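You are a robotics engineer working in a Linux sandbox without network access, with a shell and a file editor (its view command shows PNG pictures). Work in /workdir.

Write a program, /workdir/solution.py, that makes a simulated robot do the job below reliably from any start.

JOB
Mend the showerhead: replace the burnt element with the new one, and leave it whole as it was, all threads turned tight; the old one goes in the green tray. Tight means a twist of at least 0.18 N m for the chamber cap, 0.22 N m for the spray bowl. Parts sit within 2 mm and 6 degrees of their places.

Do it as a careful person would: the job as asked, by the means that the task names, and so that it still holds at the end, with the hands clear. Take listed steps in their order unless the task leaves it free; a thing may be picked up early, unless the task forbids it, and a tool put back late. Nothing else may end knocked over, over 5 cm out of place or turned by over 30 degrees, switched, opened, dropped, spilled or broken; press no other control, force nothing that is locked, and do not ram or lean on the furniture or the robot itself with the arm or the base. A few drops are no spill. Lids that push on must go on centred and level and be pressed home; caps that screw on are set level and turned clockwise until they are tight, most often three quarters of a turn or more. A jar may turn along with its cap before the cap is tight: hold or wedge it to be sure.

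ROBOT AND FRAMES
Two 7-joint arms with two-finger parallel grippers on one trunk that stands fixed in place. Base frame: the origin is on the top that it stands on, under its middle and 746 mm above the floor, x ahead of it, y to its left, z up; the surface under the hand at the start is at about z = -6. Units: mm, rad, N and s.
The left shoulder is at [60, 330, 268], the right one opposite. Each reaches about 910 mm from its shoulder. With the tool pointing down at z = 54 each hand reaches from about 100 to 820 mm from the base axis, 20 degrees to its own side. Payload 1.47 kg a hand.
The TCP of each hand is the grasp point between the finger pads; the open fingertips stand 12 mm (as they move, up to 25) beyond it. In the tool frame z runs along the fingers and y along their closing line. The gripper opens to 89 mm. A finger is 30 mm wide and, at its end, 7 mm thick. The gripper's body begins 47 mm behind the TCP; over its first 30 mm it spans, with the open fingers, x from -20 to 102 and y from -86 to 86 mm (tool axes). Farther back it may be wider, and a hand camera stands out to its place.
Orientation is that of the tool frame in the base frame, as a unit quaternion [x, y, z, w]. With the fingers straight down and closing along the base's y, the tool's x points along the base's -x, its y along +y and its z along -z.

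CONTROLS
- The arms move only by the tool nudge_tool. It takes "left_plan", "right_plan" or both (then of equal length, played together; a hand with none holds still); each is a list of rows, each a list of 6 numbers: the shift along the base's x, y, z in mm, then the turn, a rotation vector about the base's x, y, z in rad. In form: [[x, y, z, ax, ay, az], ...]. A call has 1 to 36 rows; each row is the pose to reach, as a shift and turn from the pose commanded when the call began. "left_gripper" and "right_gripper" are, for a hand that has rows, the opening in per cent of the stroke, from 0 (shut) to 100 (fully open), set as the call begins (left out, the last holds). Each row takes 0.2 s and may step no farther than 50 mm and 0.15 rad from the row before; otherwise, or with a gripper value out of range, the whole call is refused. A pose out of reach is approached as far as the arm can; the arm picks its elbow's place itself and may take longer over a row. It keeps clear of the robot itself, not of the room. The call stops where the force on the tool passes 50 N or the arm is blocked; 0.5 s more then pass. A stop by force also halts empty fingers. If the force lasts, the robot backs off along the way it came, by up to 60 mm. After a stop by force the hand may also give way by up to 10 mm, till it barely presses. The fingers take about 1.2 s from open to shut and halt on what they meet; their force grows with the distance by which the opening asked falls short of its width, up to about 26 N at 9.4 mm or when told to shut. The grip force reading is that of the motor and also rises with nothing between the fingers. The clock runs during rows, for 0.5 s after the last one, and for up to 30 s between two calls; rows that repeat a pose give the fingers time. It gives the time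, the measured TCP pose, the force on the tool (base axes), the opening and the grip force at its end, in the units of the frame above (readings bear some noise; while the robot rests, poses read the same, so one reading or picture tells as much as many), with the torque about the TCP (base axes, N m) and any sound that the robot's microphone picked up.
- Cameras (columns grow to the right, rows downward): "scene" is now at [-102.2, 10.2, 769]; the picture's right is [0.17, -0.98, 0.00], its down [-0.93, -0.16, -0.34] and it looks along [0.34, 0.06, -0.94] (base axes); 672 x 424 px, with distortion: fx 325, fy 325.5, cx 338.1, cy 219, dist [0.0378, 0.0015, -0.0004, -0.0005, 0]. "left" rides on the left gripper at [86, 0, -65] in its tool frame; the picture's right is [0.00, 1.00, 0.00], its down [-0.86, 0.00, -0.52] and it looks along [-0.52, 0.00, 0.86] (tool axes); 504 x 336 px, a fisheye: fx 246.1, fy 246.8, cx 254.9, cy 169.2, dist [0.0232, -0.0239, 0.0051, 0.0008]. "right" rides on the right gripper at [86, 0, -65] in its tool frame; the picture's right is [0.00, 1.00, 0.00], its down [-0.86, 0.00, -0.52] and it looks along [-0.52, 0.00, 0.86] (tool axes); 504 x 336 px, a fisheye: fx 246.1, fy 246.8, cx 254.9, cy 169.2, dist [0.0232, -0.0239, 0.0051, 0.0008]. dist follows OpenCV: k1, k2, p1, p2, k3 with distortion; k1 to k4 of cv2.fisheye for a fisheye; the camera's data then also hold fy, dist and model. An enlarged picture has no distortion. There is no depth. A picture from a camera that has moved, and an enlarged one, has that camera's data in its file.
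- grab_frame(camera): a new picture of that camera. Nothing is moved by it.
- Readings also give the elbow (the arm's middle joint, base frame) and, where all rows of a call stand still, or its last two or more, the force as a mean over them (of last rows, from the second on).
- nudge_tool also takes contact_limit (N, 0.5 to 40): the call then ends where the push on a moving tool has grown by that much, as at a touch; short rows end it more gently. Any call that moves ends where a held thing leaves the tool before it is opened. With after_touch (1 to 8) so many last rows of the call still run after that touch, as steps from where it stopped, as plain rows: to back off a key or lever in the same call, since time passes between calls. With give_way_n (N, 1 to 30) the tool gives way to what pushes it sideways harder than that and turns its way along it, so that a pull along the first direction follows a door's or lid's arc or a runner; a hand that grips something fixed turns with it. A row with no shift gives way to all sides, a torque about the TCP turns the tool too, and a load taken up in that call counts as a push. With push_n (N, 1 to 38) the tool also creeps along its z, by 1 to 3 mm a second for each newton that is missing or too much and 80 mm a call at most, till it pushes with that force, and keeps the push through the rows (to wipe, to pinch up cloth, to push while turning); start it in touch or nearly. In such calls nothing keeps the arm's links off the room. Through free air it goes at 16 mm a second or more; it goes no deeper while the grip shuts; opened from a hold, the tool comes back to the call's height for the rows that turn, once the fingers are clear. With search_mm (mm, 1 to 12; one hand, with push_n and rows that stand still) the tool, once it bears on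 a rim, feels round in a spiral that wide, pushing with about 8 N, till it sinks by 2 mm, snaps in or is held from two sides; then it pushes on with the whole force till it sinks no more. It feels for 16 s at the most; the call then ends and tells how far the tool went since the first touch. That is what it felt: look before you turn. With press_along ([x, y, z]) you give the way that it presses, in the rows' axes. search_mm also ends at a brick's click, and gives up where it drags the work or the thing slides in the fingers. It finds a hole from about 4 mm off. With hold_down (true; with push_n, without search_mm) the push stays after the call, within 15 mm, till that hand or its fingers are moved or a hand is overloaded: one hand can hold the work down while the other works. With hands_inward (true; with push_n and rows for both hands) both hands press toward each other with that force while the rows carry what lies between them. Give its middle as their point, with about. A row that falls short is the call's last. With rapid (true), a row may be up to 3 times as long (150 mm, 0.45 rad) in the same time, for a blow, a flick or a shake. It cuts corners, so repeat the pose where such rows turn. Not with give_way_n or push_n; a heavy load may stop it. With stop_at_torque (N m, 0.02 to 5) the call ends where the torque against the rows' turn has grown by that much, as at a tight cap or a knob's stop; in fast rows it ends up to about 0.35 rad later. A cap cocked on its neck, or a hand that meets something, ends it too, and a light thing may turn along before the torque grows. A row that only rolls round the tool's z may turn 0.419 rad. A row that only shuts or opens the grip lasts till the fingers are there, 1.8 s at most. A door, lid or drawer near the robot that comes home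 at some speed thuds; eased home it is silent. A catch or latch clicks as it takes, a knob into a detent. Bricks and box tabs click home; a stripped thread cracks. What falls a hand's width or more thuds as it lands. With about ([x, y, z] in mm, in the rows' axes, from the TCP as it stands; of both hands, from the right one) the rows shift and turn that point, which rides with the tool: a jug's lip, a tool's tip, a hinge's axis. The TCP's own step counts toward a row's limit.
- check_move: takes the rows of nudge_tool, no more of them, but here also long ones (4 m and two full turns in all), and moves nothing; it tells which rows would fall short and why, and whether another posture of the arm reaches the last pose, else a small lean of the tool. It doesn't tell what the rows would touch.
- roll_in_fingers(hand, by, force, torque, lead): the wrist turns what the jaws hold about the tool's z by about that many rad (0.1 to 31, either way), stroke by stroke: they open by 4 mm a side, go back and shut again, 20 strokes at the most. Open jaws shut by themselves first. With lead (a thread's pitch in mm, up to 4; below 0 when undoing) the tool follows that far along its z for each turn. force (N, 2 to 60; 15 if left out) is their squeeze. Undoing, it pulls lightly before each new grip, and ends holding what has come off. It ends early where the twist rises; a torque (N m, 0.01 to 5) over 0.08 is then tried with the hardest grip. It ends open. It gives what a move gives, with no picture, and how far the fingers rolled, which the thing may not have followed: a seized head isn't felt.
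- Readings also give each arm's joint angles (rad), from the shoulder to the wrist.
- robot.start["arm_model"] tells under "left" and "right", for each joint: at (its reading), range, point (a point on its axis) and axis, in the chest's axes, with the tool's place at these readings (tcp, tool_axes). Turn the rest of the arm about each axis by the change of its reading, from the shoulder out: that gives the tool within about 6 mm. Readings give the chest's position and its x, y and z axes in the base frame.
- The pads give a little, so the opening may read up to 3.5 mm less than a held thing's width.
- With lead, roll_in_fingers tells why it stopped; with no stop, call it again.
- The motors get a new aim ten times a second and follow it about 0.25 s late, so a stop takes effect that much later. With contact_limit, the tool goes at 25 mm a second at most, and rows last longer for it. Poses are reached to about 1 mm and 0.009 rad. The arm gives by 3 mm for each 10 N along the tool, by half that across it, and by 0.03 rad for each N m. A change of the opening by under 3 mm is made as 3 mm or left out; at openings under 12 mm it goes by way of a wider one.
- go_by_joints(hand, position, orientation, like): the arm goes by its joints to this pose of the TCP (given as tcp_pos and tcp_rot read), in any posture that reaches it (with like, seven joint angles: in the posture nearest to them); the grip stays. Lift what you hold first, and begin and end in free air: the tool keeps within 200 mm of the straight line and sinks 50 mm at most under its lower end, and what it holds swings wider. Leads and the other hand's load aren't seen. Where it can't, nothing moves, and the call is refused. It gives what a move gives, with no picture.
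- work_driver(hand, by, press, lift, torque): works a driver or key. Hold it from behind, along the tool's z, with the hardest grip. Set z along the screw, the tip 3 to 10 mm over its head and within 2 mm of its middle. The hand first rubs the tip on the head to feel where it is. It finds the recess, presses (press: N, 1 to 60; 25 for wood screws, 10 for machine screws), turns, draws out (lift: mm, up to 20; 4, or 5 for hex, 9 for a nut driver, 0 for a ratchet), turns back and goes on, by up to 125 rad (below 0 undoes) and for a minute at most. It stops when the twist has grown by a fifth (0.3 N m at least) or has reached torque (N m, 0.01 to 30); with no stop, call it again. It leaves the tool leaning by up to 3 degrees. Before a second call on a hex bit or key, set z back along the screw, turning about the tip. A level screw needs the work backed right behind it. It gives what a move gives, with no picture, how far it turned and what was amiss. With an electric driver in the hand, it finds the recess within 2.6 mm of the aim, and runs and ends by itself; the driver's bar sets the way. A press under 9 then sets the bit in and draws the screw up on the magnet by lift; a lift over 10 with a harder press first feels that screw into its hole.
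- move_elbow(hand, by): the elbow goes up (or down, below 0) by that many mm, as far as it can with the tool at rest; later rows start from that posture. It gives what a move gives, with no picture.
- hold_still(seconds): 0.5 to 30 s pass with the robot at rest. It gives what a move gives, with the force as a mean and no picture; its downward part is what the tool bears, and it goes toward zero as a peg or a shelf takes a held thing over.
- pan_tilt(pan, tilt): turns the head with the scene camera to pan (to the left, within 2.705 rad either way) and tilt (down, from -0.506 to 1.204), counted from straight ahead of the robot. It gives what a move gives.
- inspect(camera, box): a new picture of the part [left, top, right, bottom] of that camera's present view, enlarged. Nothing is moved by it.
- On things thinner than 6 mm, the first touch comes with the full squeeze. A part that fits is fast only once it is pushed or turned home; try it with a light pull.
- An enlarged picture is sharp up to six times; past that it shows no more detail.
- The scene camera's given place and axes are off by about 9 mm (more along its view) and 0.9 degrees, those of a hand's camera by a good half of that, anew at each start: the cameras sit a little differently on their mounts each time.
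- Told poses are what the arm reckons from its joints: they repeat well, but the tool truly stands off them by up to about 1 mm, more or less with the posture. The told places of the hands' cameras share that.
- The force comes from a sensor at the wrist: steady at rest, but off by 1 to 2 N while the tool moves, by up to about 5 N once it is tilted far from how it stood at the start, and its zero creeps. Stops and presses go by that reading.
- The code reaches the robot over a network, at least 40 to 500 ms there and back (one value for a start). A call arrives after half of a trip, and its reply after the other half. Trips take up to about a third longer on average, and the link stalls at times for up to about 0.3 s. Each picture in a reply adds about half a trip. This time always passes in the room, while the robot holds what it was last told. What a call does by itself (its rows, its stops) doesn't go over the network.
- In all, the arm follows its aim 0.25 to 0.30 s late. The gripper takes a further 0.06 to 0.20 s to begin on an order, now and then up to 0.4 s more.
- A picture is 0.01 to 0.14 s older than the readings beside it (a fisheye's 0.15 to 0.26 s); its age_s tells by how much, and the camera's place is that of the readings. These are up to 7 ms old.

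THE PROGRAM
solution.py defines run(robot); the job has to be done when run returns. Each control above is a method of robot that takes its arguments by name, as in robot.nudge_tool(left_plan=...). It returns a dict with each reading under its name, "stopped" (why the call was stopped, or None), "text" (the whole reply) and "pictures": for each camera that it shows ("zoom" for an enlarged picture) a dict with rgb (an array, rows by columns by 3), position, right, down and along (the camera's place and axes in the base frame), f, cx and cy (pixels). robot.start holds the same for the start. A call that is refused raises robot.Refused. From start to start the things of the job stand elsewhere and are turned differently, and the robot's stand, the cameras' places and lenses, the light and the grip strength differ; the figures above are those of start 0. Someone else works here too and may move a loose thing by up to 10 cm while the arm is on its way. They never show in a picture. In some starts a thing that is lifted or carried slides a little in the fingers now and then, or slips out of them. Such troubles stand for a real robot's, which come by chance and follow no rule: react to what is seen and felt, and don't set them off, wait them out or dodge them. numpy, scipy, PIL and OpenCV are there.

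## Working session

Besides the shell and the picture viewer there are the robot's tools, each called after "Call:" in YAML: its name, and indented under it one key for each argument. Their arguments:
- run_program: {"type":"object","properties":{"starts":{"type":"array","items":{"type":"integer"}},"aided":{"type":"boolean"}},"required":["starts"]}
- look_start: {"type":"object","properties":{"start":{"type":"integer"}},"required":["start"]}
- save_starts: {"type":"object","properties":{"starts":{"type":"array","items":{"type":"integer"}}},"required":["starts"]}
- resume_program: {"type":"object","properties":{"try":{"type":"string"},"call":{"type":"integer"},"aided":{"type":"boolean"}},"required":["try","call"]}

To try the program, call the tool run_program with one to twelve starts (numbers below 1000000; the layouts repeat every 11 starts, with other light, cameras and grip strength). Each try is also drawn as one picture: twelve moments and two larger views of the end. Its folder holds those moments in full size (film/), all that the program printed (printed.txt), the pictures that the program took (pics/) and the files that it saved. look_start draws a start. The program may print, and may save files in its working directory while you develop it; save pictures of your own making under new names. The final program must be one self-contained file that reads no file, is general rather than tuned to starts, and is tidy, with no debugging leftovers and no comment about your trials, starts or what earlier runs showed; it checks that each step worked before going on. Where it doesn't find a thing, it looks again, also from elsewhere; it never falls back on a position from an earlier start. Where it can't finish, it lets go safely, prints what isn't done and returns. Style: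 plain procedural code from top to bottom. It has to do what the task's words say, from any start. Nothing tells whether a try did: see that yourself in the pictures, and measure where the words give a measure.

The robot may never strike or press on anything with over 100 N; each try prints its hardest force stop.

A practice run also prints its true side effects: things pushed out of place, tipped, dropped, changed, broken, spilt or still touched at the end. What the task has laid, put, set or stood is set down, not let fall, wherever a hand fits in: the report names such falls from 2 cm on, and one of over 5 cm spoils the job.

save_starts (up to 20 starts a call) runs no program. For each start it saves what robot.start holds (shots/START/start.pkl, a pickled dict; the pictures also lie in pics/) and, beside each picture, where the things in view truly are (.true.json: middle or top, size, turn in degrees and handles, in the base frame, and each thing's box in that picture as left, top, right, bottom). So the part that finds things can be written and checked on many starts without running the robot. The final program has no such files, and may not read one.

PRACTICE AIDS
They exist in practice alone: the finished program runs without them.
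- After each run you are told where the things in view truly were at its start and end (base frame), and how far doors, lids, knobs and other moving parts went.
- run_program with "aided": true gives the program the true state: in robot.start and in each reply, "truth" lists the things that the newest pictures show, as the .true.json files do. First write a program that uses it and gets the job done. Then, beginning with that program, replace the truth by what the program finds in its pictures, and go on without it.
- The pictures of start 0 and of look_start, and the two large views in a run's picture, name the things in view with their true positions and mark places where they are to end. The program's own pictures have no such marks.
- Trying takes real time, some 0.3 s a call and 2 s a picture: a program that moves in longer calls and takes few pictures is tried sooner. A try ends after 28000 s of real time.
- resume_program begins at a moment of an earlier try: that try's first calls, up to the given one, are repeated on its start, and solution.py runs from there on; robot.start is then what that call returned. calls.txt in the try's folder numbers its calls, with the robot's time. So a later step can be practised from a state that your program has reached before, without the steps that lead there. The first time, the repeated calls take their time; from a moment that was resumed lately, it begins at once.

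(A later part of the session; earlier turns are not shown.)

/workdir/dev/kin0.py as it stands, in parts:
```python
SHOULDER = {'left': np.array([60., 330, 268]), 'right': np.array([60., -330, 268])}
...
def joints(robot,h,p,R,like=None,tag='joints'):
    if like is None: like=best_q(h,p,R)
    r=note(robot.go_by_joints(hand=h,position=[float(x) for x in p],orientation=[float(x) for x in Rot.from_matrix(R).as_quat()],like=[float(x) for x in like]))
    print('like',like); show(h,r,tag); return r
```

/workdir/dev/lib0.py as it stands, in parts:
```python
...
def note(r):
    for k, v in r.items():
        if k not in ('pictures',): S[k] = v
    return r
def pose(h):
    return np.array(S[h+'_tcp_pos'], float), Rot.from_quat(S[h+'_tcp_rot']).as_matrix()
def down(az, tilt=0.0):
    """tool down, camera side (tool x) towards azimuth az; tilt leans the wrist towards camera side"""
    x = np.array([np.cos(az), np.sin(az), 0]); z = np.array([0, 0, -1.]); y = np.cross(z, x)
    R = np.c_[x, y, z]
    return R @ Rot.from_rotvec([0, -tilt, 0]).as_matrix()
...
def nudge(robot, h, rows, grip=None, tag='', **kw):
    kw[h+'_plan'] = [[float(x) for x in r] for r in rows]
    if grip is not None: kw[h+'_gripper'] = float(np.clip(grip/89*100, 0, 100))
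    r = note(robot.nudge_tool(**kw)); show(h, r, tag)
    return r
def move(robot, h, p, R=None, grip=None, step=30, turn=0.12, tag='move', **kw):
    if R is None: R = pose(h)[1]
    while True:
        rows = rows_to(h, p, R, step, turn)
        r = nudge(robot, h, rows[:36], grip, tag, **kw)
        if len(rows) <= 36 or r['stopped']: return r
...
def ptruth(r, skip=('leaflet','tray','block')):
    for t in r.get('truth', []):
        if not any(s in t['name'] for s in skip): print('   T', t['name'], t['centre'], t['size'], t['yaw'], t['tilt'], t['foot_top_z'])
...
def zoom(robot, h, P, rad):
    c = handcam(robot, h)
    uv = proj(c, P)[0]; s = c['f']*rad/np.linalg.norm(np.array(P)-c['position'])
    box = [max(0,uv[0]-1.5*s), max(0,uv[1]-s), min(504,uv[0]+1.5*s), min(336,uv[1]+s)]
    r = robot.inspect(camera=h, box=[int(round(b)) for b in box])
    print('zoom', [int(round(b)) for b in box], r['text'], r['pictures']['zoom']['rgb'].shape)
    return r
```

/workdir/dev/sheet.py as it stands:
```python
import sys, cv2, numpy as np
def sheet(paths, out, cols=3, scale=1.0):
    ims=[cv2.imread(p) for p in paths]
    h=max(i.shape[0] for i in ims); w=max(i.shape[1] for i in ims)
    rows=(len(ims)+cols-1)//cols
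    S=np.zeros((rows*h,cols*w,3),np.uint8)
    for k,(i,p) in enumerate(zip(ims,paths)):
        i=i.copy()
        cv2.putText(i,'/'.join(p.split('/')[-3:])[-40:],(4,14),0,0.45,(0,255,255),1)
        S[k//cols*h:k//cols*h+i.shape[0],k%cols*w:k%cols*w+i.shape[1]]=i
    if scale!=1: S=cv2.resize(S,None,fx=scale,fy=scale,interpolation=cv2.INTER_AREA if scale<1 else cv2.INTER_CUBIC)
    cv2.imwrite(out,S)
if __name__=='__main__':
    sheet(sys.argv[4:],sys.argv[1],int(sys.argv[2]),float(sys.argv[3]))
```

```bash
cd /workdir && cat > dev/e8.py <<'E'
def run(robot):
    note(robot.start); h='right'
    sk=('leaflet','tray','block','bowl','disc','cap','body')
    R=down(np.radians(169)); c=[173.2,52.4]
    move(robot,h,c+[170],R,step=10)
    zoom(robot,h,c+[120],35)
    zoom(robot,h,c+[37],30)
    robot.grab_frame(camera='left')
    R=down(np.radians(100))
    move(robot,h,[107,-146,170],R)
    move(robot,h,[107,-146,80],R)
    r=move(robot,h,[107,-146,65],R,step=1,contact_limit=1.5); ptruth(r,sk)
    r=nudge(robot,h,[[0]*6],grip=30); ptruth(r,sk)
    r=move(robot,h,[107,-146,170],R); ptruth(r,sk)
    zoom(robot,h,[107,-146,30],65)
    R=down(np.radians(169),-0.3); p=np.array(c+[230])-R@[86,0,-65]
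    move(robot,h,p,R)
    zoom(robot,h,c+[37],22)
    R=down(np.radians(115))
    move(robot,h,[287,79,160],R)
    move(robot,h,[287,79,110],R)
    zoom(robot,h,[287,79,40],25)
    move(robot,h,[287,79,67],R,step=10)
    r=nudge(robot,h,[[0]*6],grip=0); ptruth(r,sk)
    r=move(robot,h,[287,79,160],R)
    zoom(robot,h,[287,79,120],35)
    R=down(np.radians(169))
    r=move(robot,h,c+[160],R); ptruth(r,sk)
    r=move(robot,h,c+[115],R,step=10); ptruth(r,sk)
    r=move(robot,h,c+[88],R,step=2,contact_limit=4); ptruth(r,sk)
E
cat dev/lib0.py dev/kin0.py dev/e8.py > solution.py; tail -1 runs/010_start0/calls.txt
```

```text
114 231.5 s grab_frame
```

Call:
resume_program:
  try: "010_start0"
  call: 114
  aided: true

```text
start 0: the program ran to its end; ended at 264 s after 22 calls; force stops 0; side effects: shower body is still touched; shower element is still touched; picture: runs/011_start0/film.png
truly, at the start (base frame, mm): showerhead body middle [184.0, 90.0, 25.0], turned -102.0 degrees; new element middle [287.0, 79.0, 25.0], turned -155.0 degrees; spray bowl middle [176.0, 53.0, 84.0], turned -102.0 degrees; green tray top [107.0, -146.0, -2.0], turned -124.0 degrees; showerhead leaflet middle [458.0, 41.0, 127.0], turned -102.0 degrees; small wooden block middle [236.0, -103.0, 1.0], turned -97.0 degrees; tray middle [107.0, -146.0, 8.0], turned -124.0 degrees
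truly, at the end (base frame, mm): showerhead body middle [180.0, 91.0, 25.0], turned -101.0 degrees; new element middle [177.0, 53.0, 78.0], turned -101.0 degrees; baffle disc middle [203.0, -228.0, 3.0], turned -101.0 degrees; chamber cap middle [301.0, -420.0, 22.0], turned 39.0 degrees; spray bowl middle [333.0, -279.0, 39.0], turned 90.0 degrees; burnt element middle [107.0, -145.0, 29.0], turned -170.0 degrees; green tray top [107.0, -146.0, -2.0], turned -124.0 degrees; small wooden block middle [236.0, -103.0, 1.0], turned -97.0 degrees; tray middle [107.0, -146.0, 8.0], turned -124.0 degrees; showerhead leaflet middle [458.0, 41.0, 127.0], turned -102.0 degrees
7.0, -145.0, 29.0] [32.0, 32.0, 62.0] -170.0 0 [-2.0, 60.0]
zoom [146, 61, 363, 205] 2.03 times; it has an f, cx and cy of its own (504, 504, 3)
move t=249.4 right p=[235.2  41.  142.2] az=169.1 z=[-0.293  0.054 -0.955] F=[0.3, -0.6, 0.4] T=[0.09, 0.01, -0.03] w=29.9 g=0.0 q7=-1.089 stop=None
zoom [212, 82, 297, 138] 5.64 times; it has an f, cx and cy of its own (504, 504, 3)
move t=252.3 right p=[286.8  78.6 160.3] az=115.1 z=[ 0.004 -0.    -1.   ] F=[-0.2, -0.3, 0.4] T=[0.04, -0.03, 0.0] w=29.9 g=0.1 q7=-0.176 stop=None
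move t=253.4 right p=[287.1  79.2 110.2] az=115.2 z=[ 0.004 -0.    -1.   ] F=[-0.2, -0.6, -0.1] T=[0.09, -0.03, 0.0] w=29.9 g=0.0 q7=-0.152 stop=None
zoom [196, 137, 312, 214] 4.22 times; it has an f, cx and cy of its own (504, 504, 3)
move t=255.5 right p=[285.8  79.6  71.1] az=115.4 z=[-0.011  0.035 -0.999] F=[-1.1, -6.3, 8.3] T=[1.17, 0.15, 0.29] w=29.9 g=0.0 q7=-0.14 stop=None
 t=257.0 right p=[285.9  79.6  71. ] az=115.4 z=[-0.009  0.039 -0.999] F=[-1.0, -6.1, 8.2] T=[1.16, 0.16, 0.26] w=11.9 g=26.1 q7=-0.141 stop=None
   T new element [287.0, 79.0, 25.0] [32.0, 32.0, 62.0] -154.0 0 [-6.0, 56.0]
   T burnt element [107.0, -145.0, 29.0] [32.0, 32.0, 62.0] -170.0 0 [-2.0, 60.0]
move t=258.4 right p=[287.5  77.9 155.5] az=114.6 z=[ 0.002 -0.037 -0.999] F=[-0.3, -0.7, -0.5] T=[0.11, -0.06, -0.01] w=11.9 g=26.1 q7=-0.169 stop=None
zoom [157, 142, 355, 274] 2.26 times; it has an f, cx and cy of its own (504, 504, 3)
move t=261.0 right p=[173.4  53.3 160.1] az=168.6 z=[ 0.004  0.002 -1.   ] F=[0.1, -0.3, -0.2] T=[0.05, 0.03, 0.0] w=11.9 g=25.2 q7=-0.805 stop=None
   T new element [177.0, 53.0, 114.0] [32.0, 32.0, 62.0] -101.0 2 [83.0, 146.0]
   T burnt element [107.0, -145.0, 29.0] [32.0, 32.0, 62.0] -170.0 0 [-2.0, 60.0]
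move t=262.8 right p=[172.9  53.1 123.2] az=168.9 z=[ 0.005  0.006 -1.   ] F=[-0.2, -4.5, 16.4] T=[-0.04, -0.28, -0.06] w=11.9 g=25.4 q7=-0.792 stop=None
   T new element [177.0, 53.0, 78.0] [32.0, 32.0, 62.0] -101.0 3 [46.0, 110.0]
   T burnt element [107.0, -145.0, 29.0] [32.0, 32.0, 62.0] -170.0 0 [-2.0, 60.0]
move t=264.1 right p=[172.8  52.9 122.5] az=169.0 z=[ 0.003  0.008 -1.   ] F=[-0.4, -0.4, 0.7] T=[0.09, 0.02, 0.01] w=11.9 g=26.0 q7=-0.798 stop=stopped in row 3 (right hand): the force on the tool changed by as much as was asked; the commanded pose now l
   T new element [177.0, 53.0, 78.0] [32.0, 32.0, 62.0] -101.0 5 [45.0, 110.0]
   T burnt element [107.0, -145.0, 29.0] [32.0, 32.0, 62.0] -170.0 0 [-2.0, 60.0]
```

```bash
cd /workdir && D=$(ls -d runs/* | tail -1); head -16 $D/printed.txt | cut -c1-150; python3 dev/sheet.py pics/a.png 4 1 $(ls $D/pics/*.png | tail -7); tail -1 $D/calls.txt
```

```text
move t=233.7 right p=[173.9  51.9 170.4] az=169.1 z=[ 0.004 -0.004 -1.   ] F=[-0.1, -0.5, -0.5] T=[0.08, 0.0, 0.0] w=11.9 g=25.2 q7=-1.646 stop=None
zoom [165, 133, 346, 253] 2.56 times; it has an f, cx and cy of its own (504, 504, 3)
zoom [204, 101, 307, 170] 4.71 times; it has an f, cx and cy of its own (504, 504, 3)
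move t=237.7 right p=[ 106.8 -146.   169.6] az=99.9 z=[ 0.  0. -1.] F=[0.2, -0.4, -0.1] T=[0.06, 0.04, 0.0] w=11.9 g=25.4 q7=-0.532 stop=None
move t=240.1 right p=[ 106.2 -145.8   81. ] az=100.0 z=[-0.002  0.001 -1.   ] F=[-0.2, -0.5, -0.1] T=[0.08, -0.02, 0.0] w=11.9 g=25.5 q7=0.297 stop=No
move t=243.3 right p=[ 107.3 -145.6   71. ] az=100.0 z=[ 0.  0. -1.] F=[0.2, -0.5, 0.8] T=[0.02, 0.04, -0.01] w=11.9 g=25.9 q7=0.295 stop=stopped in r
   T new element [287.0, 79.0, 25.0] [32.0, 32.0, 62.0] -155.0 0 [-6.0, 56.0]
   T burnt element [107.0, -145.0, 29.0] [32.0, 32.0, 62.0] -170.0 0 [-2.0, 60.0]
 t=244.7 right p=[ 107.3 -145.6   70.9] az=100.0 z=[ 0.  0. -1.] F=[0.1, -0.4, 0.1] T=[0.07, 0.02, 0.0] w=29.9 g=0.0 q7=0.295 stop=None
   T new element [287.0, 79.0, 25.0] [32.0, 32.0, 62.0] -155.0 0 [-6.0, 56.0]
   T burnt element [107.0, -145.0, 29.0] [32.0, 32.0, 62.0] -170.0 0 [-2.0, 60.0]
move t=246.2 right p=[ 107.4 -146.6  170. ] az=100.0 z=[ 0.001  0.002 -1.   ] F=[-0.1, -0.6, -0.6] T=[0.09, 0.0, 0.0] w=29.9 g=0.0 q7=0.297 stop=None
   T new element [287.0, 79.0, 25.0] [32.0, 32.0, 62.0] -155.0 0 [-6.0, 56.0]
   T burnt element [107.0, -145.0, 29.0] [32.0, 32.0, 62.0] -170.0 0 [-2.0, 60.0]
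zoom [146, 61, 363, 205] 2.03 times; it has an f, cx and cy of its own (504, 504, 3)
move t=249.4 right p=[235.2  41.  142.2] az=169.1 z=[-0.293  0.054 -0.955] F=[0.3, -0.6, 0.4] T=[0.09, 0.01, -0.03] w=29.9 g=0.0 q7=-1.089 stop=None
136 264.1 s nudge_tool
```

View /workdir/pics/a.png

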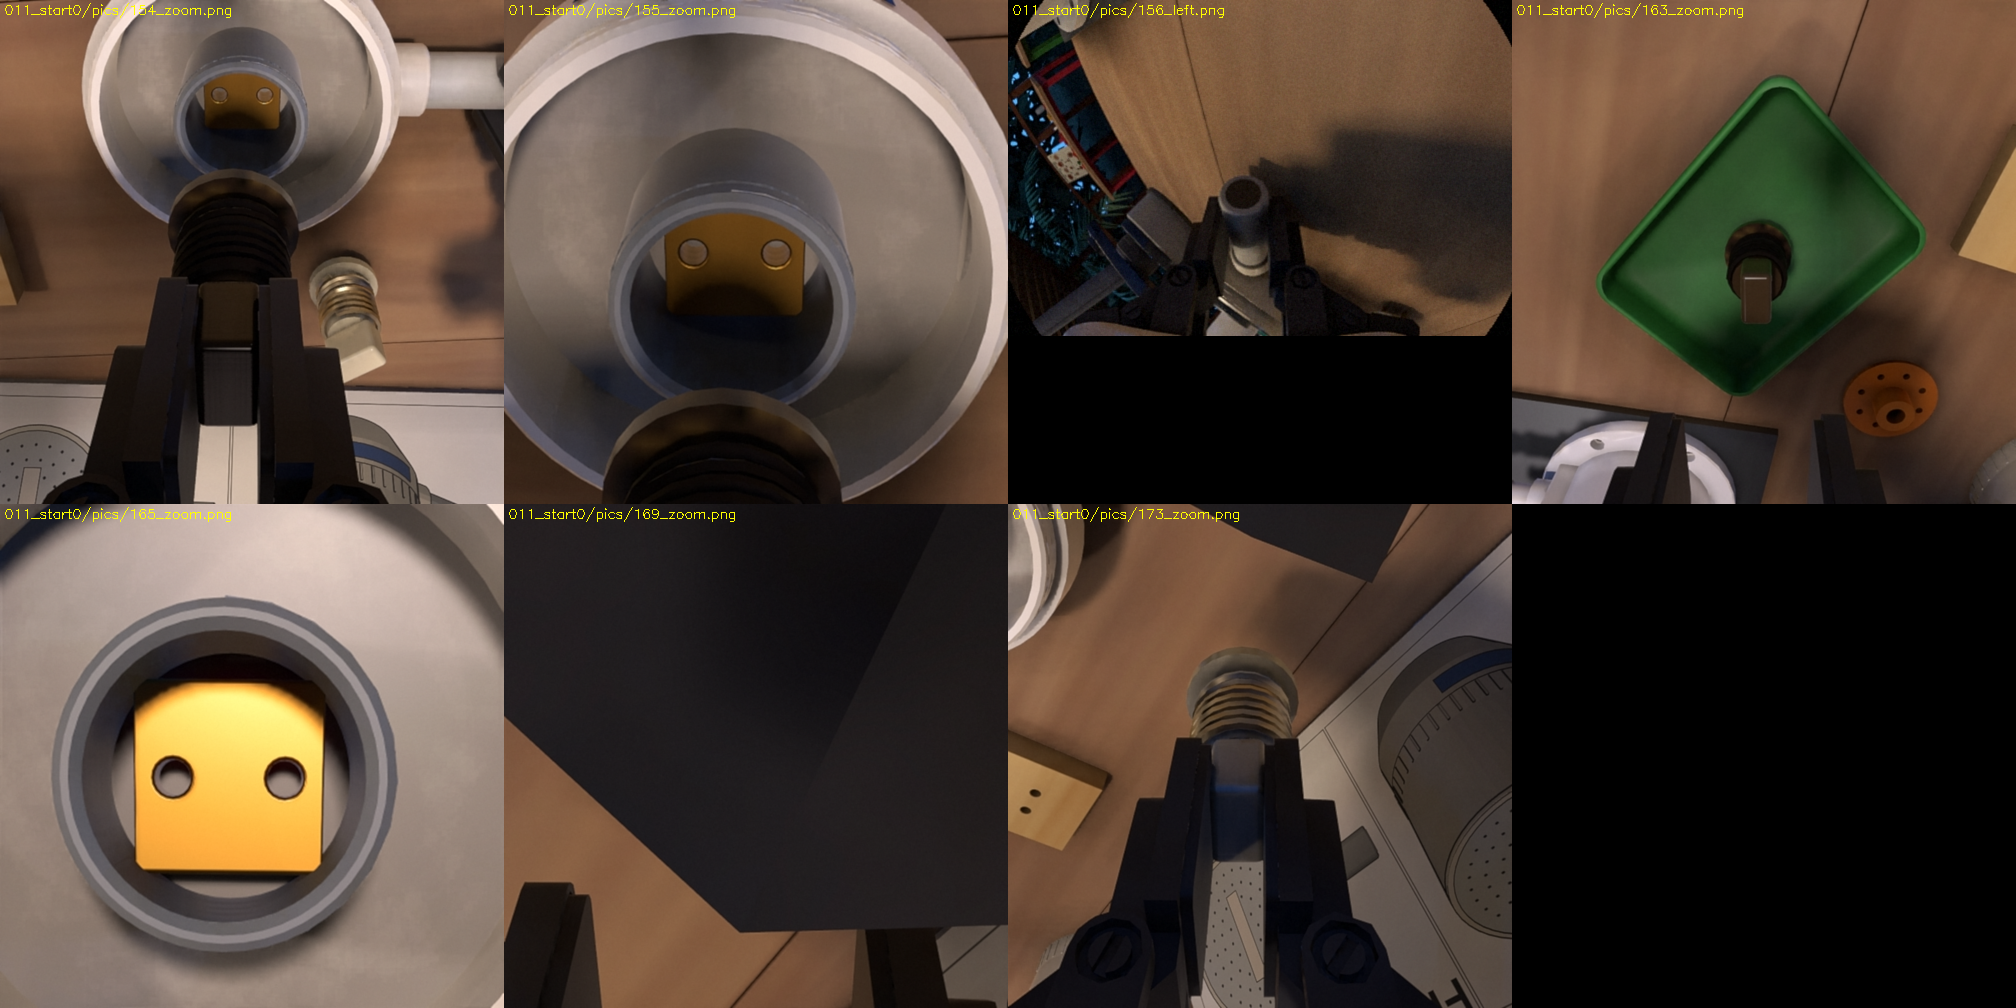

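```bash
cd /workdir && cat > dev/e9.py <<'E'
def run(robot):
    note(robot.start); h='right'
    sk=('leaflet','tray','block','bowl','disc','cap','body','burnt')
    c=[173.2,52.4]
    R=down(np.radians(-65))
    joints(robot,h,[287,79,170],R)
    move(robot,h,[287,79,110],R)
    zoom(robot,h,[287,79,40],25)
    move(robot,h,[287,79,67],R,step=10,contact_limit=3)
    r=nudge(robot,h,[[0]*6],grip=0); ptruth(r,sk)
    r=move(robot,h,[287,79,180],R)
    zoom(robot,h,[287,79,140],25)
    R=down(np.radians(169))
    r=joints(robot,h,c+[190],R); ptruth(r,sk)
    r=move(robot,h,c+[135],R,step=10); ptruth(r,sk)
    r=move(robot,h,c+[88],R,step=2,contact_limit=3); ptruth(r,sk)
    r=nudge(robot,h,[[0]*6]*2,push_n=6,search_mm=3); ptruth(r,sk)
    r=nudge(robot,h,[[0]*6],grip=30); ptruth(r,sk)
    r=move(robot,h,c+[150],R)
    zoom(robot,h,c+[70],30)
    sk=('leaflet','tray','block','bowl','disc','new','body','burnt')
    R=down(np.radians(180))
    move(robot,h,[300.5,-420,170],R,grip=70)
    move(robot,h,[300.5,-420,100],R)
    zoom(robot,h,[300.5,-420,30],35)
    move(robot,h,[300.5,-420,37],R,step=10)
    r=nudge(robot,h,[[0]*6],grip=0); ptruth(r,sk)
    move(robot,h,[300.5,-420,170],R)
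    R=down(np.radians(225))
    r=move(robot,h,c+[170],R); ptruth(r,sk)
    zoom(robot,h,c+[160],35)
    r=move(robot,h,c+[130],R,step=10); ptruth(r,sk)
    r=move(robot,h,c+[88],R,step=2,contact_limit=3); ptruth(r,sk)
    for i in range(8):
        r=nudge(robot,h,[[0,0,0,0,0,-0.2*(k+1)] for k in range(3)],push_n=5,stop_at_torque=0.3); ptruth(r,sk)
E
cat dev/lib0.py dev/kin0.py dev/e9.py > solution.py
```

```text
(no output)
```

Call:
resume_program:
  try: "011_start0"
  call: 126
  aided: true

```text
start 0: the program ran to its end; ended at 329 s after 32 calls; force stops 0; side effects: shower body is still touched; shower chamber is still touched; picture: runs/012_start0/film.png
truly, at the start (base frame, mm): showerhead body middle [184.0, 90.0, 25.0], turned -102.0 degrees; new element middle [287.0, 79.0, 25.0], turned -155.0 degrees; spray bowl middle [176.0, 53.0, 84.0], turned -102.0 degrees; green tray top [107.0, -146.0, -2.0], turned -124.0 degrees; showerhead leaflet middle [458.0, 41.0, 127.0], turned -102.0 degrees; small wooden block middle [236.0, -103.0, 1.0], turned -97.0 degrees; tray middle [107.0, -146.0, 8.0], turned -124.0 degrees
truly, at the end (base frame, mm): showerhead body middle [180.0, 91.0, 25.0], turned -101.0 degrees; new element middle [173.0, 53.0, 52.0], turned 78.0 degrees; baffle disc middle [203.0, -228.0, 3.0], turned -101.0 degrees; chamber cap middle [173.0, 53.0, 77.0], turned 169.0 degrees; spray bowl middle [333.0, -279.0, 39.0], turned 90.0 degrees; burnt element middle [107.0, -145.0, 29.0], turned -170.0 degrees; green tray top [107.0, -146.0, -2.0], turned -124.0 degrees; small wooden block middle [236.0, -103.0, 1.0], turned -97.0 degrees; tray middle [107.0, -146.0, 8.0], turned -124.0 degrees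; showerhead leaflet middle [458.0, 41.0, 127.0], turned -102.0 degrees
.0, 53.0, 155.0] [52.0, 52.0, 55.0] 84.0 1 [127.0, 183.0]
zoom [142, 172, 369, 323] 1.77 times; it has an f, cx and cy of its own (504, 504, 3)
move t=313.5 right p=[173.5  51.9 129.9] az=-135.0 z=[-0.002 -0.001 -1.   ] F=[0.1, -0.1, -0.6] T=[0.02, 0.01, 0.0] w=51.6 g=24.8 q7=-2.637 stop=None
   T chamber cap [173.0, 52.0, 115.0] [52.0, 52.0, 55.0] 84.0 1 [87.0, 143.0]
move t=318.1 right p=[172.9  52.6  95. ] az=-135.0 z=[ 0.007  0.003 -1.   ] F=[-0.6, -0.4, 0.4] T=[0.09, -0.06, -0.02] w=51.6 g=25.3 q7=-2.632 stop=stopped in row 20 (right hand): the force on the tool changed by as much as was asked; the commanded pose now 
   T chamber cap [173.0, 53.0, 80.0] [52.0, 52.0, 55.0] 84.0 0 [52.0, 107.0]
 t=319.4 right p=[172.9  52.8  94.6] az=-169.2 z=[ 0.006 -0.003 -1.   ] F=[-0.5, -2.5, 5.2] T=[-0.02, -0.18, 0.03] w=51.6 g=25.4 q7=-2.033 stop=None
   T chamber cap [173.0, 53.0, 79.0] [52.0, 52.0, 55.0] 50.0 0 [52.0, 107.0]
 t=320.8 right p=[172.9  52.6  94.3] az=156.1 z=[ 0.007 -0.008 -1.   ] F=[-0.1, -1.0, 2.9] T=[-0.01, 0.02, 0.02] w=51.6 g=25.4 q7=-1.426 stop=None
   T chamber cap [173.0, 53.0, 79.0] [52.0, 52.0, 55.0] 15.0 0 [51.0, 106.0]
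 t=322.1 right p=[172.9  52.6  93.9] az=121.8 z=[ 0.001 -0.007 -1.   ] F=[-0.6, -1.0, 3.2] T=[0.01, 0.03, 0.03] w=51.6 g=25.4 q7=-0.836 stop=None
   T chamber cap [173.0, 53.0, 79.0] [52.0, 52.0, 55.0] -19.0 0 [51.0, 106.0]
 t=323.5 right p=[172.8  52.7  93.6] az=87.2 z=[-0.003 -0.008 -1.   ] F=[-0.3, -1.6, 3.2] T=[0.04, -0.03, 0.04] w=51.6 g=25.4 q7=-0.239 stop=None
   T chamber cap [173.0, 53.0, 78.0] [52.0, 52.0, 55.0] -53.0 0 [51.0, 106.0]
 t=324.9 right p=[172.9  52.7  93.2] az=53.0 z=[-0.006 -0.005 -1.   ] F=[-1.5, -2.4, 5.6] T=[0.01, -0.06, 0.04] w=51.6 g=25.5 q7=0.351 stop=None
   T chamber cap [173.0, 53.0, 78.0] [52.0, 52.0, 55.0] -88.0 0 [50.0, 105.0]
 t=326.2 right p=[172.8  52.8  92.7] az=18.4 z=[-0.008 -0.001 -1.   ] F=[-0.1, -1.5, 3.2] T=[0.04, -0.02, 0.04] w=51.6 g=25.4 q7=0.951 stop=None
   T chamber cap [173.0, 53.0, 77.0] [52.0, 52.0, 55.0] -122.0 0 [50.0, 105.0]
 t=327.6 right p=[172.8  52.8  92.3] az=-15.7 z=[-0.006  0.003 -1.   ] F=[-0.8, -2.1, 3.4] T=[0.08, -0.03, 0.04] w=51.6 g=25.1 q7=1.546 stop=None
   T chamber cap [173.0, 53.0, 77.0] [52.0, 52.0, 55.0] -157.0 0 [50.0, 105.0]
 t=328.9 right p=[172.7  52.8  92.1] az=-50.2 z=[-0.004  0.006 -1.   ] F=[-0.7, -1.8, 2.9] T=[0.05, 0.0, 0.03] w=51.6 g=25.4 q7=2.154 stop=None
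   T chamber cap [173.0, 53.0, 77.0] [52.0, 52.0, 55.0] 169.0 0 [49.0, 104.0]
```

```bash
cd /workdir && D=$(ls -d runs/* | tail -1); head -44 $D/printed.txt | cut -c1-250 | sed 's/\[32.0, 32.0, 62.0\]//;s/stop=None//;s/g=.*q7/q7/'; python3 dev/sheet.py pics/a.png 5 0.8 $(ls $D/pics/*.png | tail -5); tail -1 $D/calls.txt
```

```text
like [ 1.098  0.06  -0.034  2.145  0.003  0.937  2.197]
joints t=254.3 right p=[287.4  79.  170.2] az=-64.9 z=[-0.001 -0.002 -1.   ] F=[0.1, -0.3, 0.2] T=[0.04, 0.01, 0.0] w=29.9 q7=2.189 
move t=255.7 right p=[286.3  79.3 110.1] az=-64.8 z=[-0.001 -0.002 -1.   ] F=[-0.2, -0.3, 0.0] T=[0.05, -0.03, -0.01] w=29.9 q7=2.176 
zoom [196, 137, 312, 214] 4.22 times; it has an f, cx and cy of its own (504, 504, 3)
move t=258.4 right p=[287.2  78.7  66.8] az=-65.3 z=[-0.001 -0.002 -1.   ] F=[0.0, -0.4, 0.1] T=[0.06, 0.0, -0.01] w=29.9 q7=2.169 
 t=260.0 right p=[287.1  78.7  66.7] az=-65.3 z=[-0.003  0.007 -1.   ] F=[0.1, -0.4, 0.1] T=[0.06, 0.03, 0.0] w=11.9 q7=2.161 
   T new element [287.0, 79.0, 25.0]  -156.0 0 [-6.0, 56.0]
move t=261.5 right p=[287.5  78.5 180.7] az=-64.9 z=[ 0.004  0.002 -1.   ] F=[-0.1, -0.1, -0.3] T=[0.02, -0.01, 0.0] w=11.9 q7=2.196 
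zoom [188, 161, 323, 251] 3.51 times; it has an f, cx and cy of its own (504, 504, 3)
like [ 1.267 -0.19   0.015  2.359  0.004  0.973 -1.669]
joints t=267.1 right p=[173.1  52.2 190.1] az=168.9 z=[ 0.     0.002 -1.   ] F=[0.1, -0.2, -0.3] T=[0.03, 0.02, -0.01] w=11.9 q7=-1.672 
   T new element [173.0, 53.0, 149.0]  79.0 0 [118.0, 180.0]
move t=269.1 right p=[173.1  52.6 134.4] az=168.7 z=[ 0.002 -0.    -1.   ] F=[-0.6, -0.2, -0.5] T=[0.03, -0.08, 0.0] w=11.9 q7=-1.667 
   T new element [173.0, 53.0, 93.0]  79.0 0 [62.0, 124.0]
move t=274.5 right p=[173.1  52.7  93.8] az=169.3 z=[ 0.  0. -1.] F=[-0.1, -0.5, 0.5] T=[0.05, 0.0, 0.0] w=11.9 q7=-1.672 stop=stopped in row 23 (right hand): the force on the tool changed by as much as was asked; the commanded pose now 
   T new element [173.0, 53.0, 52.0]  79.0 0 [21.0, 83.0]
 t=291.8 right p=[174.1  54.4  93.6] az=168.9 z=[-0.007 -0.005 -1.   ] F=[-3.3, -3.3, 5.2] T=[-0.13, 0.09, 0.01] w=11.9 q7=-1.674 
       ['the right tool went since the first touch: [1.0, 1.5, 0.1]']
   T new element [174.0, 54.0, 52.0]  79.0 1 [21.0, 84.0]
 t=293.6 right p=[175.5  55.7  92.5] az=168.9 z=[-0.002  0.    -1.   ] F=[-0.6, -0.2, 0.1] T=[0.03, -0.09, 0.0] w=29.9 q7=-1.672 
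   T new element [173.0, 53.0, 52.0]  79.0 0 [21.0, 83.0]
move t=294.7 right p=[173.2  51.8 150.2] az=169.4 z=[-0.002  0.002 -1.   ] F=[-0.4, 0.0, -0.6] T=[0.0, -0.06, 0.0] w=29.9 q7=-1.691 
zoom [190, 124, 321, 212] 3.72 times; it has an f, cx and cy of its own (504, 504, 3)
move t=299.4 right p=[ 300.3 -419.9  170.1] az=179.8 z=[-0.002  0.    -1.   ] F=[-0.2, -0.1, -0.2] T=[0.02, -0.03, 0.0] w=69.9 q7=-2.896 
move t=300.7 right p=[ 300.4 -419.2  100.1] az=-179.7 z=[-0.002 -0.    -1.   ] F=[-0.4, -0.4, 0.2] T=[0.06, -0.06, 0.0] w=69.9 q7=-2.878 
zoom [173, 122, 335, 230] 2.94 times; it has an f, cx and cy of its own (504, 504, 3)
move t=303.1 right p=[ 300.3 -420.2   36.9] az=179.8 z=[ 0.008 -0.004 -1.   ] F=[-0.2, -0.2, 0.1] T=[0.02, -0.03, 0.0] w=69.9 q7=-2.815 
 t=305.2 right p=[ 300.3 -420.1   37.1] az=179.9 z=[ 0.008 -0.004 -1.   ] F=[-0.4, 0.3, 0.8] T=[-0.01, -0.01, 0.0] w=51.6 q7=-2.815 
   T chamber cap [301.0, -420.0, 22.0] [52.0, 52.0, 55.0] 39.0 0 [-6.0, 49.0]
move t=307.1 right p=[ 300.7 -419.5  169.6] az=179.9 z=[-0.002  0.    -1.   ] F=[0.2, -0.2, -0.5] T=[0.03, 0.03, -0.01] w=51.6 q7=-2.902 
move t=311.4 right p=[173.2  52.1 170.1] az=-134.8 z=[-0.002 -0.001 -1.   ] F=[-0.2, -0.1, -0.2] T=[0.02, -0.03, 0.0] w=51.6 q7=-2.627 
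   T chamber cap [173.0, 53.0, 155.0] [52.0, 52.0, 55.0] 84.0 1 [127.0, 183.0]
zoom [142, 172, 369, 323] 1.77 times; it has an f, cx and cy of its own (504, 504, 3)
move t=313.5 right p=[173.5  51.9 129.9] az=-135.0 z=[-0.002 -0.001 -1.   ] F=[0.1, -0.1, -0.6] T=[0.02, 0.01, 0.0] w=51.6 q7=-2.637 
   T chamber cap [173.0, 52.0, 115.0] [52.0, 52.0, 55.0] 84.0 1 [87.0, 143.0]
move t=318.1 right p=[172.9  52.6  95. ] az=-135.0 z=[ 0.007  0.003 -1.   ] F=[-0.6, -0.4, 0.4] T=[0.09, -0.06, -0.02] w=51.6 q7=-2.632 stop=stopped in row 20 (right hand): the force on the tool changed by as much as was asked; the commanded p
   T chamber cap [173.0, 53.0, 80.0] [52.0, 52.0, 55.0] 84.0 0 [52.0, 107.0]
 t=319.4 right p=[172.9  52.8  94.6] az=-169.2 z=[ 0.006 -0.003 -1.   ] F=[-0.5, -2.5, 5.2] T=[-0.02, -0.18, 0.03] w=51.6 q7=-2.033 
   T chamber cap [173.0, 53.0, 79.0] [52.0, 52.0, 55.0] 50.0 0 [52.0, 107.0]
 t=320.8 right p=[172.9  52.6  94.3] az=156.1 z=[ 0.007 -0.008 -1.   ] F=[-0.1, -1.0, 2.9] T=[-0.01, 0.02, 0.02] w=51.6 q7=-1.426 
   T chamber cap [173.0, 53.0, 79.0] [52.0, 52.0, 55.0] 15.0 0 [51.0, 106.0]
 t=322.1 right p=[172.9  52.6  93.9] az=121.8 z=[ 0.001 -0.007 -1.   ] F=[-0.6, -1.0, 3.2] T=[0.01, 0.03, 0.03] w=51.6 q7=-0.836 
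   T chamber cap [173.0, 53.0, 79.0] [52.0, 52.0, 55.0] -19.0 0 [51.0, 106.0]
 t=323.5 right p=[172.8  52.7  93.6] az=87.2 z=[-0.003 -0.008 -1.   ] F=[-0.3, -1.6, 3.2] T=[0.04, -0.03, 0.04] w=51.6 q7=-0.239 
158 328.9 s nudge_tool
```

View /workdir/pics/a.png

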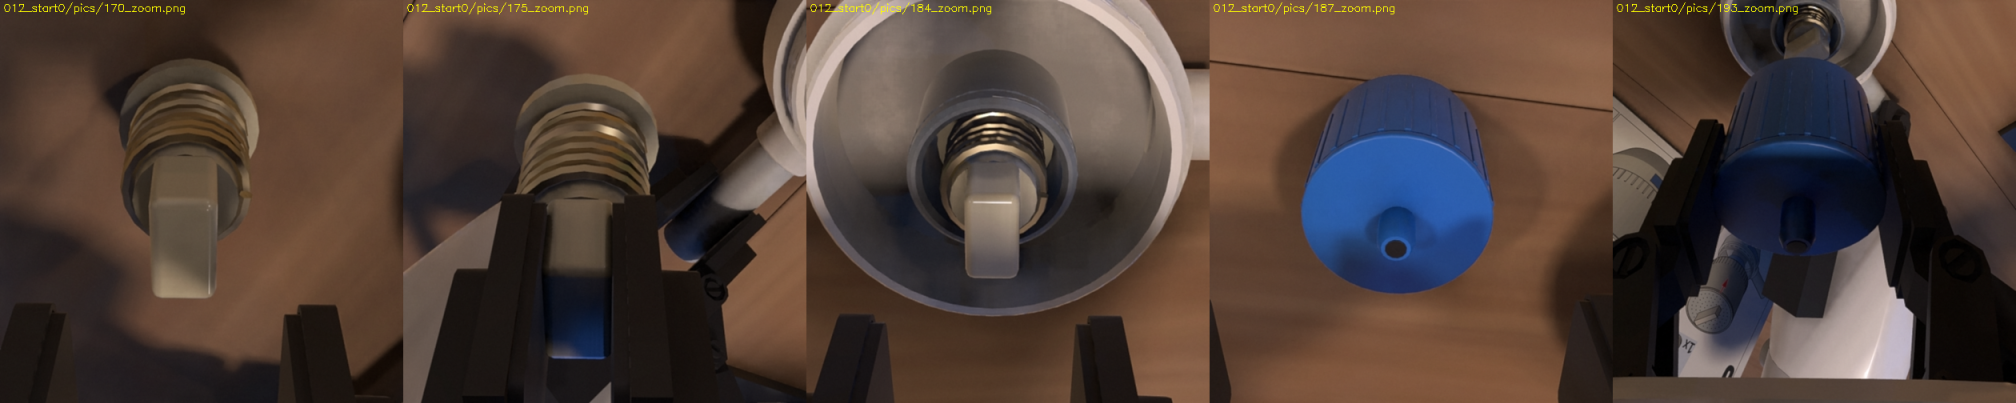

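```bash
cd /workdir && cat > dev/e10.py <<'E'
def run(robot):
    note(robot.start); h='right'
    c=[173.0,52.6]
    sk=('leaflet','tray','block','bowl','disc','new','body','burnt')
    nudge(robot,h,[[0]*6],grip=64)
    nudge(robot,h,[[0,0,0,0,0,0.4*(k+1)] for k in range(13)])
    nudge(robot,h,[[0]*6],grip=0)
    r=nudge(robot,h,[[0,0,0,0,0,-0.2*(k+1)] for k in range(18)],push_n=4,stop_at_torque=0.1); ptruth(r,sk)
    for i in range(14):
        r=nudge(robot,h,[[0,0,0,0,0,-0.05*(k+1)] for k in range(2)])
        if r['right_wrist_torque'][2]>0.5: break
    ptruth(r,sk)
    r=nudge(robot,h,[[0]*6],grip=64); ptruth(r,sk)
    move(robot,h,c+[170])
    sk=('leaflet','tray','block','bowl','cap','new','body','burnt')
    R=down(np.radians(40))
    joints(robot,h,[203,-228,170],R)
    move(robot,h,[203,-228,50],R,grip=40)
    move(robot,h,[203,-228,23.5],R,step=5)
    nudge(robot,h,[[0]*6],grip=0)
    move(robot,h,[203,-228,170],R)
    move(robot,h,[174.5,52.6,170],R)
    r=move(robot,h,[174.5,52.6,140],R); ptruth(r,sk)
    r=move(robot,h,[174.5,52.6,114],R,step=2,contact_limit=3); ptruth(r,sk)
    r=nudge(robot,h,[[0]*6],grip=34); ptruth(r,sk)
    move(robot,h,[174.5,52.6,200],R)
    sk=('leaflet','tray','block','disc','cap','new','burnt')
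    R=down(np.radians(180))
    joints(robot,h,[333,-279,200],R)
    move(robot,h,[333,-279,120],R)
    move(robot,h,[333,-279,95],R,step=5)
    nudge(robot,h,[[0]*6],grip=0)
    move(robot,h,[333,-279,230],R)
    move(robot,h,[175,52.6,230],R)
    r=move(robot,h,[175,52.6,160],R); ptruth(r,sk)
    r=move(robot,h,[175,52.6,140],R,step=2,contact_limit=4); ptruth(r,sk)
    for i in range(3):
        r=nudge(robot,h,[[0,0,0,0,0,-0.2*(k+1)] for k in range(5)],push_n=4,stop_at_torque=0.3); ptruth(r,sk)
E
cat dev/lib0.py dev/kin0.py dev/e10.py > solution.py
```

```text
(no output)
```

Call:
resume_program:
  try: "012_start0"
  call: 158
  aided: true

```text
start 0: the program ran to its end; ended at 404 s after 41 calls; force stops 1, the hardest at 72 N; side effects: shower body is still touched; shower bowl is still touched; picture: runs/013_start0/film.png
truly, at the start (base frame, mm): showerhead body middle [184.0, 90.0, 25.0], turned -102.0 degrees; new element middle [287.0, 79.0, 25.0], turned -155.0 degrees; spray bowl middle [176.0, 53.0, 84.0], turned -102.0 degrees; green tray top [107.0, -146.0, -2.0], turned -124.0 degrees; showerhead leaflet middle [458.0, 41.0, 127.0], turned -102.0 degrees; small wooden block middle [236.0, -103.0, 1.0], turned -97.0 degrees; tray middle [107.0, -146.0, 8.0], turned -124.0 degrees
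truly, at the end (base frame, mm): 
=39.6 z=[-0.003  0.003 -1.   ] F=[-0.5, 0.1, 0.3] T=[-0.02, -0.08, -0.01] w=33.6 g=0.1 q7=1.25 stop=None
       ['stops so far: 1, the hardest at 72 N']
like [ 0.828 -0.787 -0.565  2.68  -0.42   1.196 -2.573]
joints t=385.5 right p=[ 332.5 -278.9  200.2] az=-180.0 z=[ 0.002 -0.002 -1.   ] F=[-0.2, -0.1, 0.1] T=[0.01, -0.04, 0.0] w=33.6 g=0.0 q7=-2.576 stop=None
       ['stops so far: 1, the hardest at 72 N']
move t=386.8 right p=[ 333.5 -279.1  119.8] az=180.0 z=[ 0.    -0.002 -1.   ] F=[-0.4, -0.2, 0.5] T=[0.04, -0.05, 0.0] w=33.6 g=0.0 q7=-2.573 stop=None
       ['stops so far: 1, the hardest at 72 N']
move t=388.7 right p=[ 332.7 -278.8   94.8] az=-180.0 z=[-0.002  0.008 -1.   ] F=[-0.5, -0.2, 0.2] T=[0.04, -0.06, 0.0] w=33.6 g=0.1 q7=-2.583 stop=None
       ['stops so far: 1, the hardest at 72 N']
 t=390.2 right p=[ 333.2 -278.9   95.1] az=-180.0 z=[-0.002  0.006 -1.   ] F=[-0.3, -0.3, 0.3] T=[0.04, -0.12, 0.0] w=11.9 g=25.6 q7=-2.583 stop=None
       ['stops so far: 1, the hardest at 72 N']
move t=392.0 right p=[ 332.4 -279.2  229.8] az=180.0 z=[-0.006 -0.004 -1.   ] F=[-0.2, -0.2, -1.1] T=[0.04, -0.03, -0.01] w=11.9 g=26.0 q7=-2.585 stop=None
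       ['stops so far: 1, the hardest at 72 N']
move t=395.3 right p=[175.2  53.2 229.9] az=179.9 z=[ 0.006  0.002 -1.   ] F=[-0.4, -0.4, -0.8] T=[0.08, -0.06, -0.01] w=11.9 g=25.7 q7=-1.874 stop=None
       ['stops so far: 1, the hardest at 72 N']
move t=396.7 right p=[174.7  52.5 160.3] az=179.9 z=[ 0.006  0.002 -1.   ] F=[-0.2, -0.3, -0.9] T=[0.05, -0.03, 0.0] w=11.9 g=25.7 q7=-1.869 stop=None
       ['stops so far: 1, the hardest at 72 N']
move t=398.9 right p=[175.6  52.2 151.4] az=179.9 z=[-0.004  0.    -1.   ] F=[-0.4, -0.2, -0.6] T=[0.02, -0.05, -0.01] w=11.9 g=25.6 q7=-1.88 stop=stopped in row 8 (right hand): the force on the tool changed by as much as was asked; the commanded pose now l
       ['stops so far: 1, the hardest at 72 N']
 t=400.7 right p=[176.2  52.5 150.8] az=122.8 z=[ 0.001 -0.003 -1.   ] F=[0.3, -1.4, 3.7] T=[-0.12, -0.07, 0.04] w=11.9 g=25.6 q7=-0.888 stop=None
       ['stops so far: 1, the hardest at 72 N']
 t=402.5 right p=[175.7  52.  150.8] az=65.4 z=[-0.002 -0.001 -1.   ] F=[0.5, -0.8, 1.3] T=[0.03, -0.02, 0.01] w=11.9 g=26.2 q7=0.099 stop=None
       ['stops so far: 1, the hardest at 72 N']
 t=404.3 right p=[175.6  52.4 151. ] az=8.0 z=[ 0.006 -0.002 -1.   ] F=[0.4, -0.1, 2.8] T=[-0.11, -0.14, 0.01] w=11.9 g=25.7 q7=1.096 stop=None
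       ['stops so far: 1, the hardest at 72 N']
```

```bash
cd /workdir && D=$(ls -d runs/* | tail -1); head -37 $D/printed.txt | cut -c1-170 | sed 's/stop=None//;s/g=.*q7=[-0-9.]*//;s/z=\[[^]]*\]//'; tail -1 $D/calls.txt
```

```text
 t=329.0 right p=[171.4  43.1  73.8] az=-50.3  F=[-0.1, -0.4, -0.1] T=[0.06, -0.02, 0.0] w=63.5  
       ['stops so far: 1, the hardest at 72 N']
 t=332.3 right p=[169.8  42.7  71.4] az=-111.9  F=[-0.1, -0.7, -0.1] T=[0.12, -0.02, -0.01] w=63.5  
       ['stops so far: 1, the hardest at 72 N']
 t=334.4 right p=[170.7  42.6  71.8] az=-112.0  F=[0.3, -0.9, 1.2] T=[-0.01, -0.22, -0.01] w=52.5  
       ['stops so far: 1, the hardest at 72 N']
 t=341.6 right p=[171.8  45.3  68.9] az=41.4  F=[2.0, 2.6, 4.8] T=[0.06, -0.13, 0.02] w=51.6  
       ['stops so far: 1, the hardest at 72 N']
   T chamber cap [170.0, 44.0, 78.0] [52.0, 52.0, 55.0] -38.0 1 [50.0, 105.0]
 t=342.7 right p=[171.8  45.2  68.8] az=35.6  F=[3.8, 2.7, 4.7] T=[0.18, -0.16, 0.03] w=51.6  
       ['stops so far: 1, the hardest at 72 N']
 t=343.9 right p=[171.9  45.1  68.7] az=29.8  F=[3.5, 2.6, 4.5] T=[0.18, -0.21, 0.03] w=51.6  
       ['stops so far: 1, the hardest at 72 N']
 t=345.1 right p=[172.   44.9  68.7] az=24.2  F=[3.6, 2.7, 4.5] T=[0.15, -0.21, 0.03] w=51.6  
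       ['stops so far: 1, the hardest at 72 N']
 t=346.2 right p=[172.2  44.8  68.6] az=18.5  F=[2.2, 2.4, 4.7] T=[0.18, -0.13, 0.03] w=51.6  
       ['stops so far: 1, the hardest at 72 N']
 t=347.3 right p=[172.2  44.5  68.5] az=12.7  F=[3.8, 2.6, 4.8] T=[0.18, -0.17, 0.03] w=51.6  
       ['stops so far: 1, the hardest at 72 N']
 t=348.5 right p=[172.1  44.6  68.4] az=7.1  F=[1.8, 1.8, 5.0] T=[0.24, -0.17, 0.02] w=51.6  
       ['stops so far: 1, the hardest at 72 N']
 t=349.6 right p=[172.   44.4  68.4] az=1.1  F=[1.8, 1.9, 5.3] T=[0.18, 0.01, 0.03] w=51.6  
       ['stops so far: 1, the hardest at 72 N']
 t=350.8 right p=[171.9  44.4  68.3] az=-4.4  F=[2.0, -0.1, 6.4] T=[0.19, -0.01, 0.04] w=51.6  
       ['stops so far: 1, the hardest at 72 N']
 t=351.9 right p=[172.   44.   68.2] az=-10.2  F=[2.2, 0.2, 5.6] T=[0.23, -0.13, 0.04] w=51.6  
       ['stops so far: 1, the hardest at 72 N']
 t=353.1 right p=[172.   43.7  68.1] az=-15.9  F=[2.2, 1.1, 4.0] T=[0.25, -0.16, 0.01] w=51.6  
       ['stops so far: 1, the hardest at 72 N']
 t=354.2 right p=[172.   43.5  68. ] az=-21.6  F=[2.0, 0.4, 4.2] T=[0.31, -0.22, 0.03] w=51.6  
       ['stops so far: 1, the hardest at 72 N']
 t=355.3 right p=[172.   43.3  68.2] az=-27.1  F=[2.5, 1.1, 3.6] T=[0.23, -0.15, 0.03] w=51.6  
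       ['stops so far: 1, the hardest at 72 N']
 t=356.4 right p=[171.9  43.3  68.1] az=-33.1  F=[2.1, 0.4, 4.5] T=[0.29, -0.19, 0.0] w=51.6  
       ['stops so far: 1, the hardest at 72 N']
 t=357.6 right p=[171.8  43.3  68. ] az=-38.6  F=[2.0, -1.8, 5.3] T=[0.31, -0.23, 0.03] w=51.6  
       ['stops so far: 1, the hardest at 72 N']
199 404.3 s nudge_tool
```

```bash
cd /workdir && cat > dev/e11.py <<'E'
def planar(h,p,rel):
    d=np.array(p,float)-SHOULDER[h]; R=down(np.arctan2(d[1],d[0])+rel); return p,R
def run(robot):
    import time; t0=time.time()
    note(robot.start)
    for h,s in (('left',1),('right',-1)):
        p,R=pose(h); move(robot,h,[p[0],p[1],410])
    order=('left','right') if pose('left')[0][1]+pose('right')[0][1]>0 else ('right','left')
    for h in order:
        s=1 if h=='left' else -1
        joints(robot,h,*planar(h,[310,s*500,400],0))
    r=robot.pan_tilt(pan=0,tilt=1.15); print(r['text'][-200:], r['pictures'].keys())
    robot.grab_frame(camera='scene');robot.grab_frame(camera='left');robot.grab_frame(camera='right')
    robot.inspect(camera='scene',box=[168,100,504,312])
    robot.inspect(camera='left',box=[126,0,378,252]);robot.inspect(camera='right',box=[126,0,378,252])
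    if abs(robot.start['left_tcp_pos'][0]-339.5)<0.2:
        joints(robot,'right',[200,-150,330],down(np.radians(-60),0.7))
        robot.grab_frame(camera='right');robot.grab_frame(camera='scene')
        joints(robot,'left',[300,200,330],down(np.radians(0),0))
        joints(robot,'right',[300,-50,380],down(np.radians(90),-2.0))
        robot.grab_frame(camera='right');robot.grab_frame(camera='scene')
        joints(robot,'left',[300,200,330],down(np.radians(-90),0))
        robot.grab_frame(camera='right')
        nudge(robot,'left',[[0]*6],grip=12)
        robot.grab_frame(camera='right')
    print(time.time()-t0)
E
cat dev/lib0.py dev/kin0.py dev/e11.py | sed 's/^def show(h, r, tag=.*/&\n    return/' > solution.py
```

```text
(no output)
```

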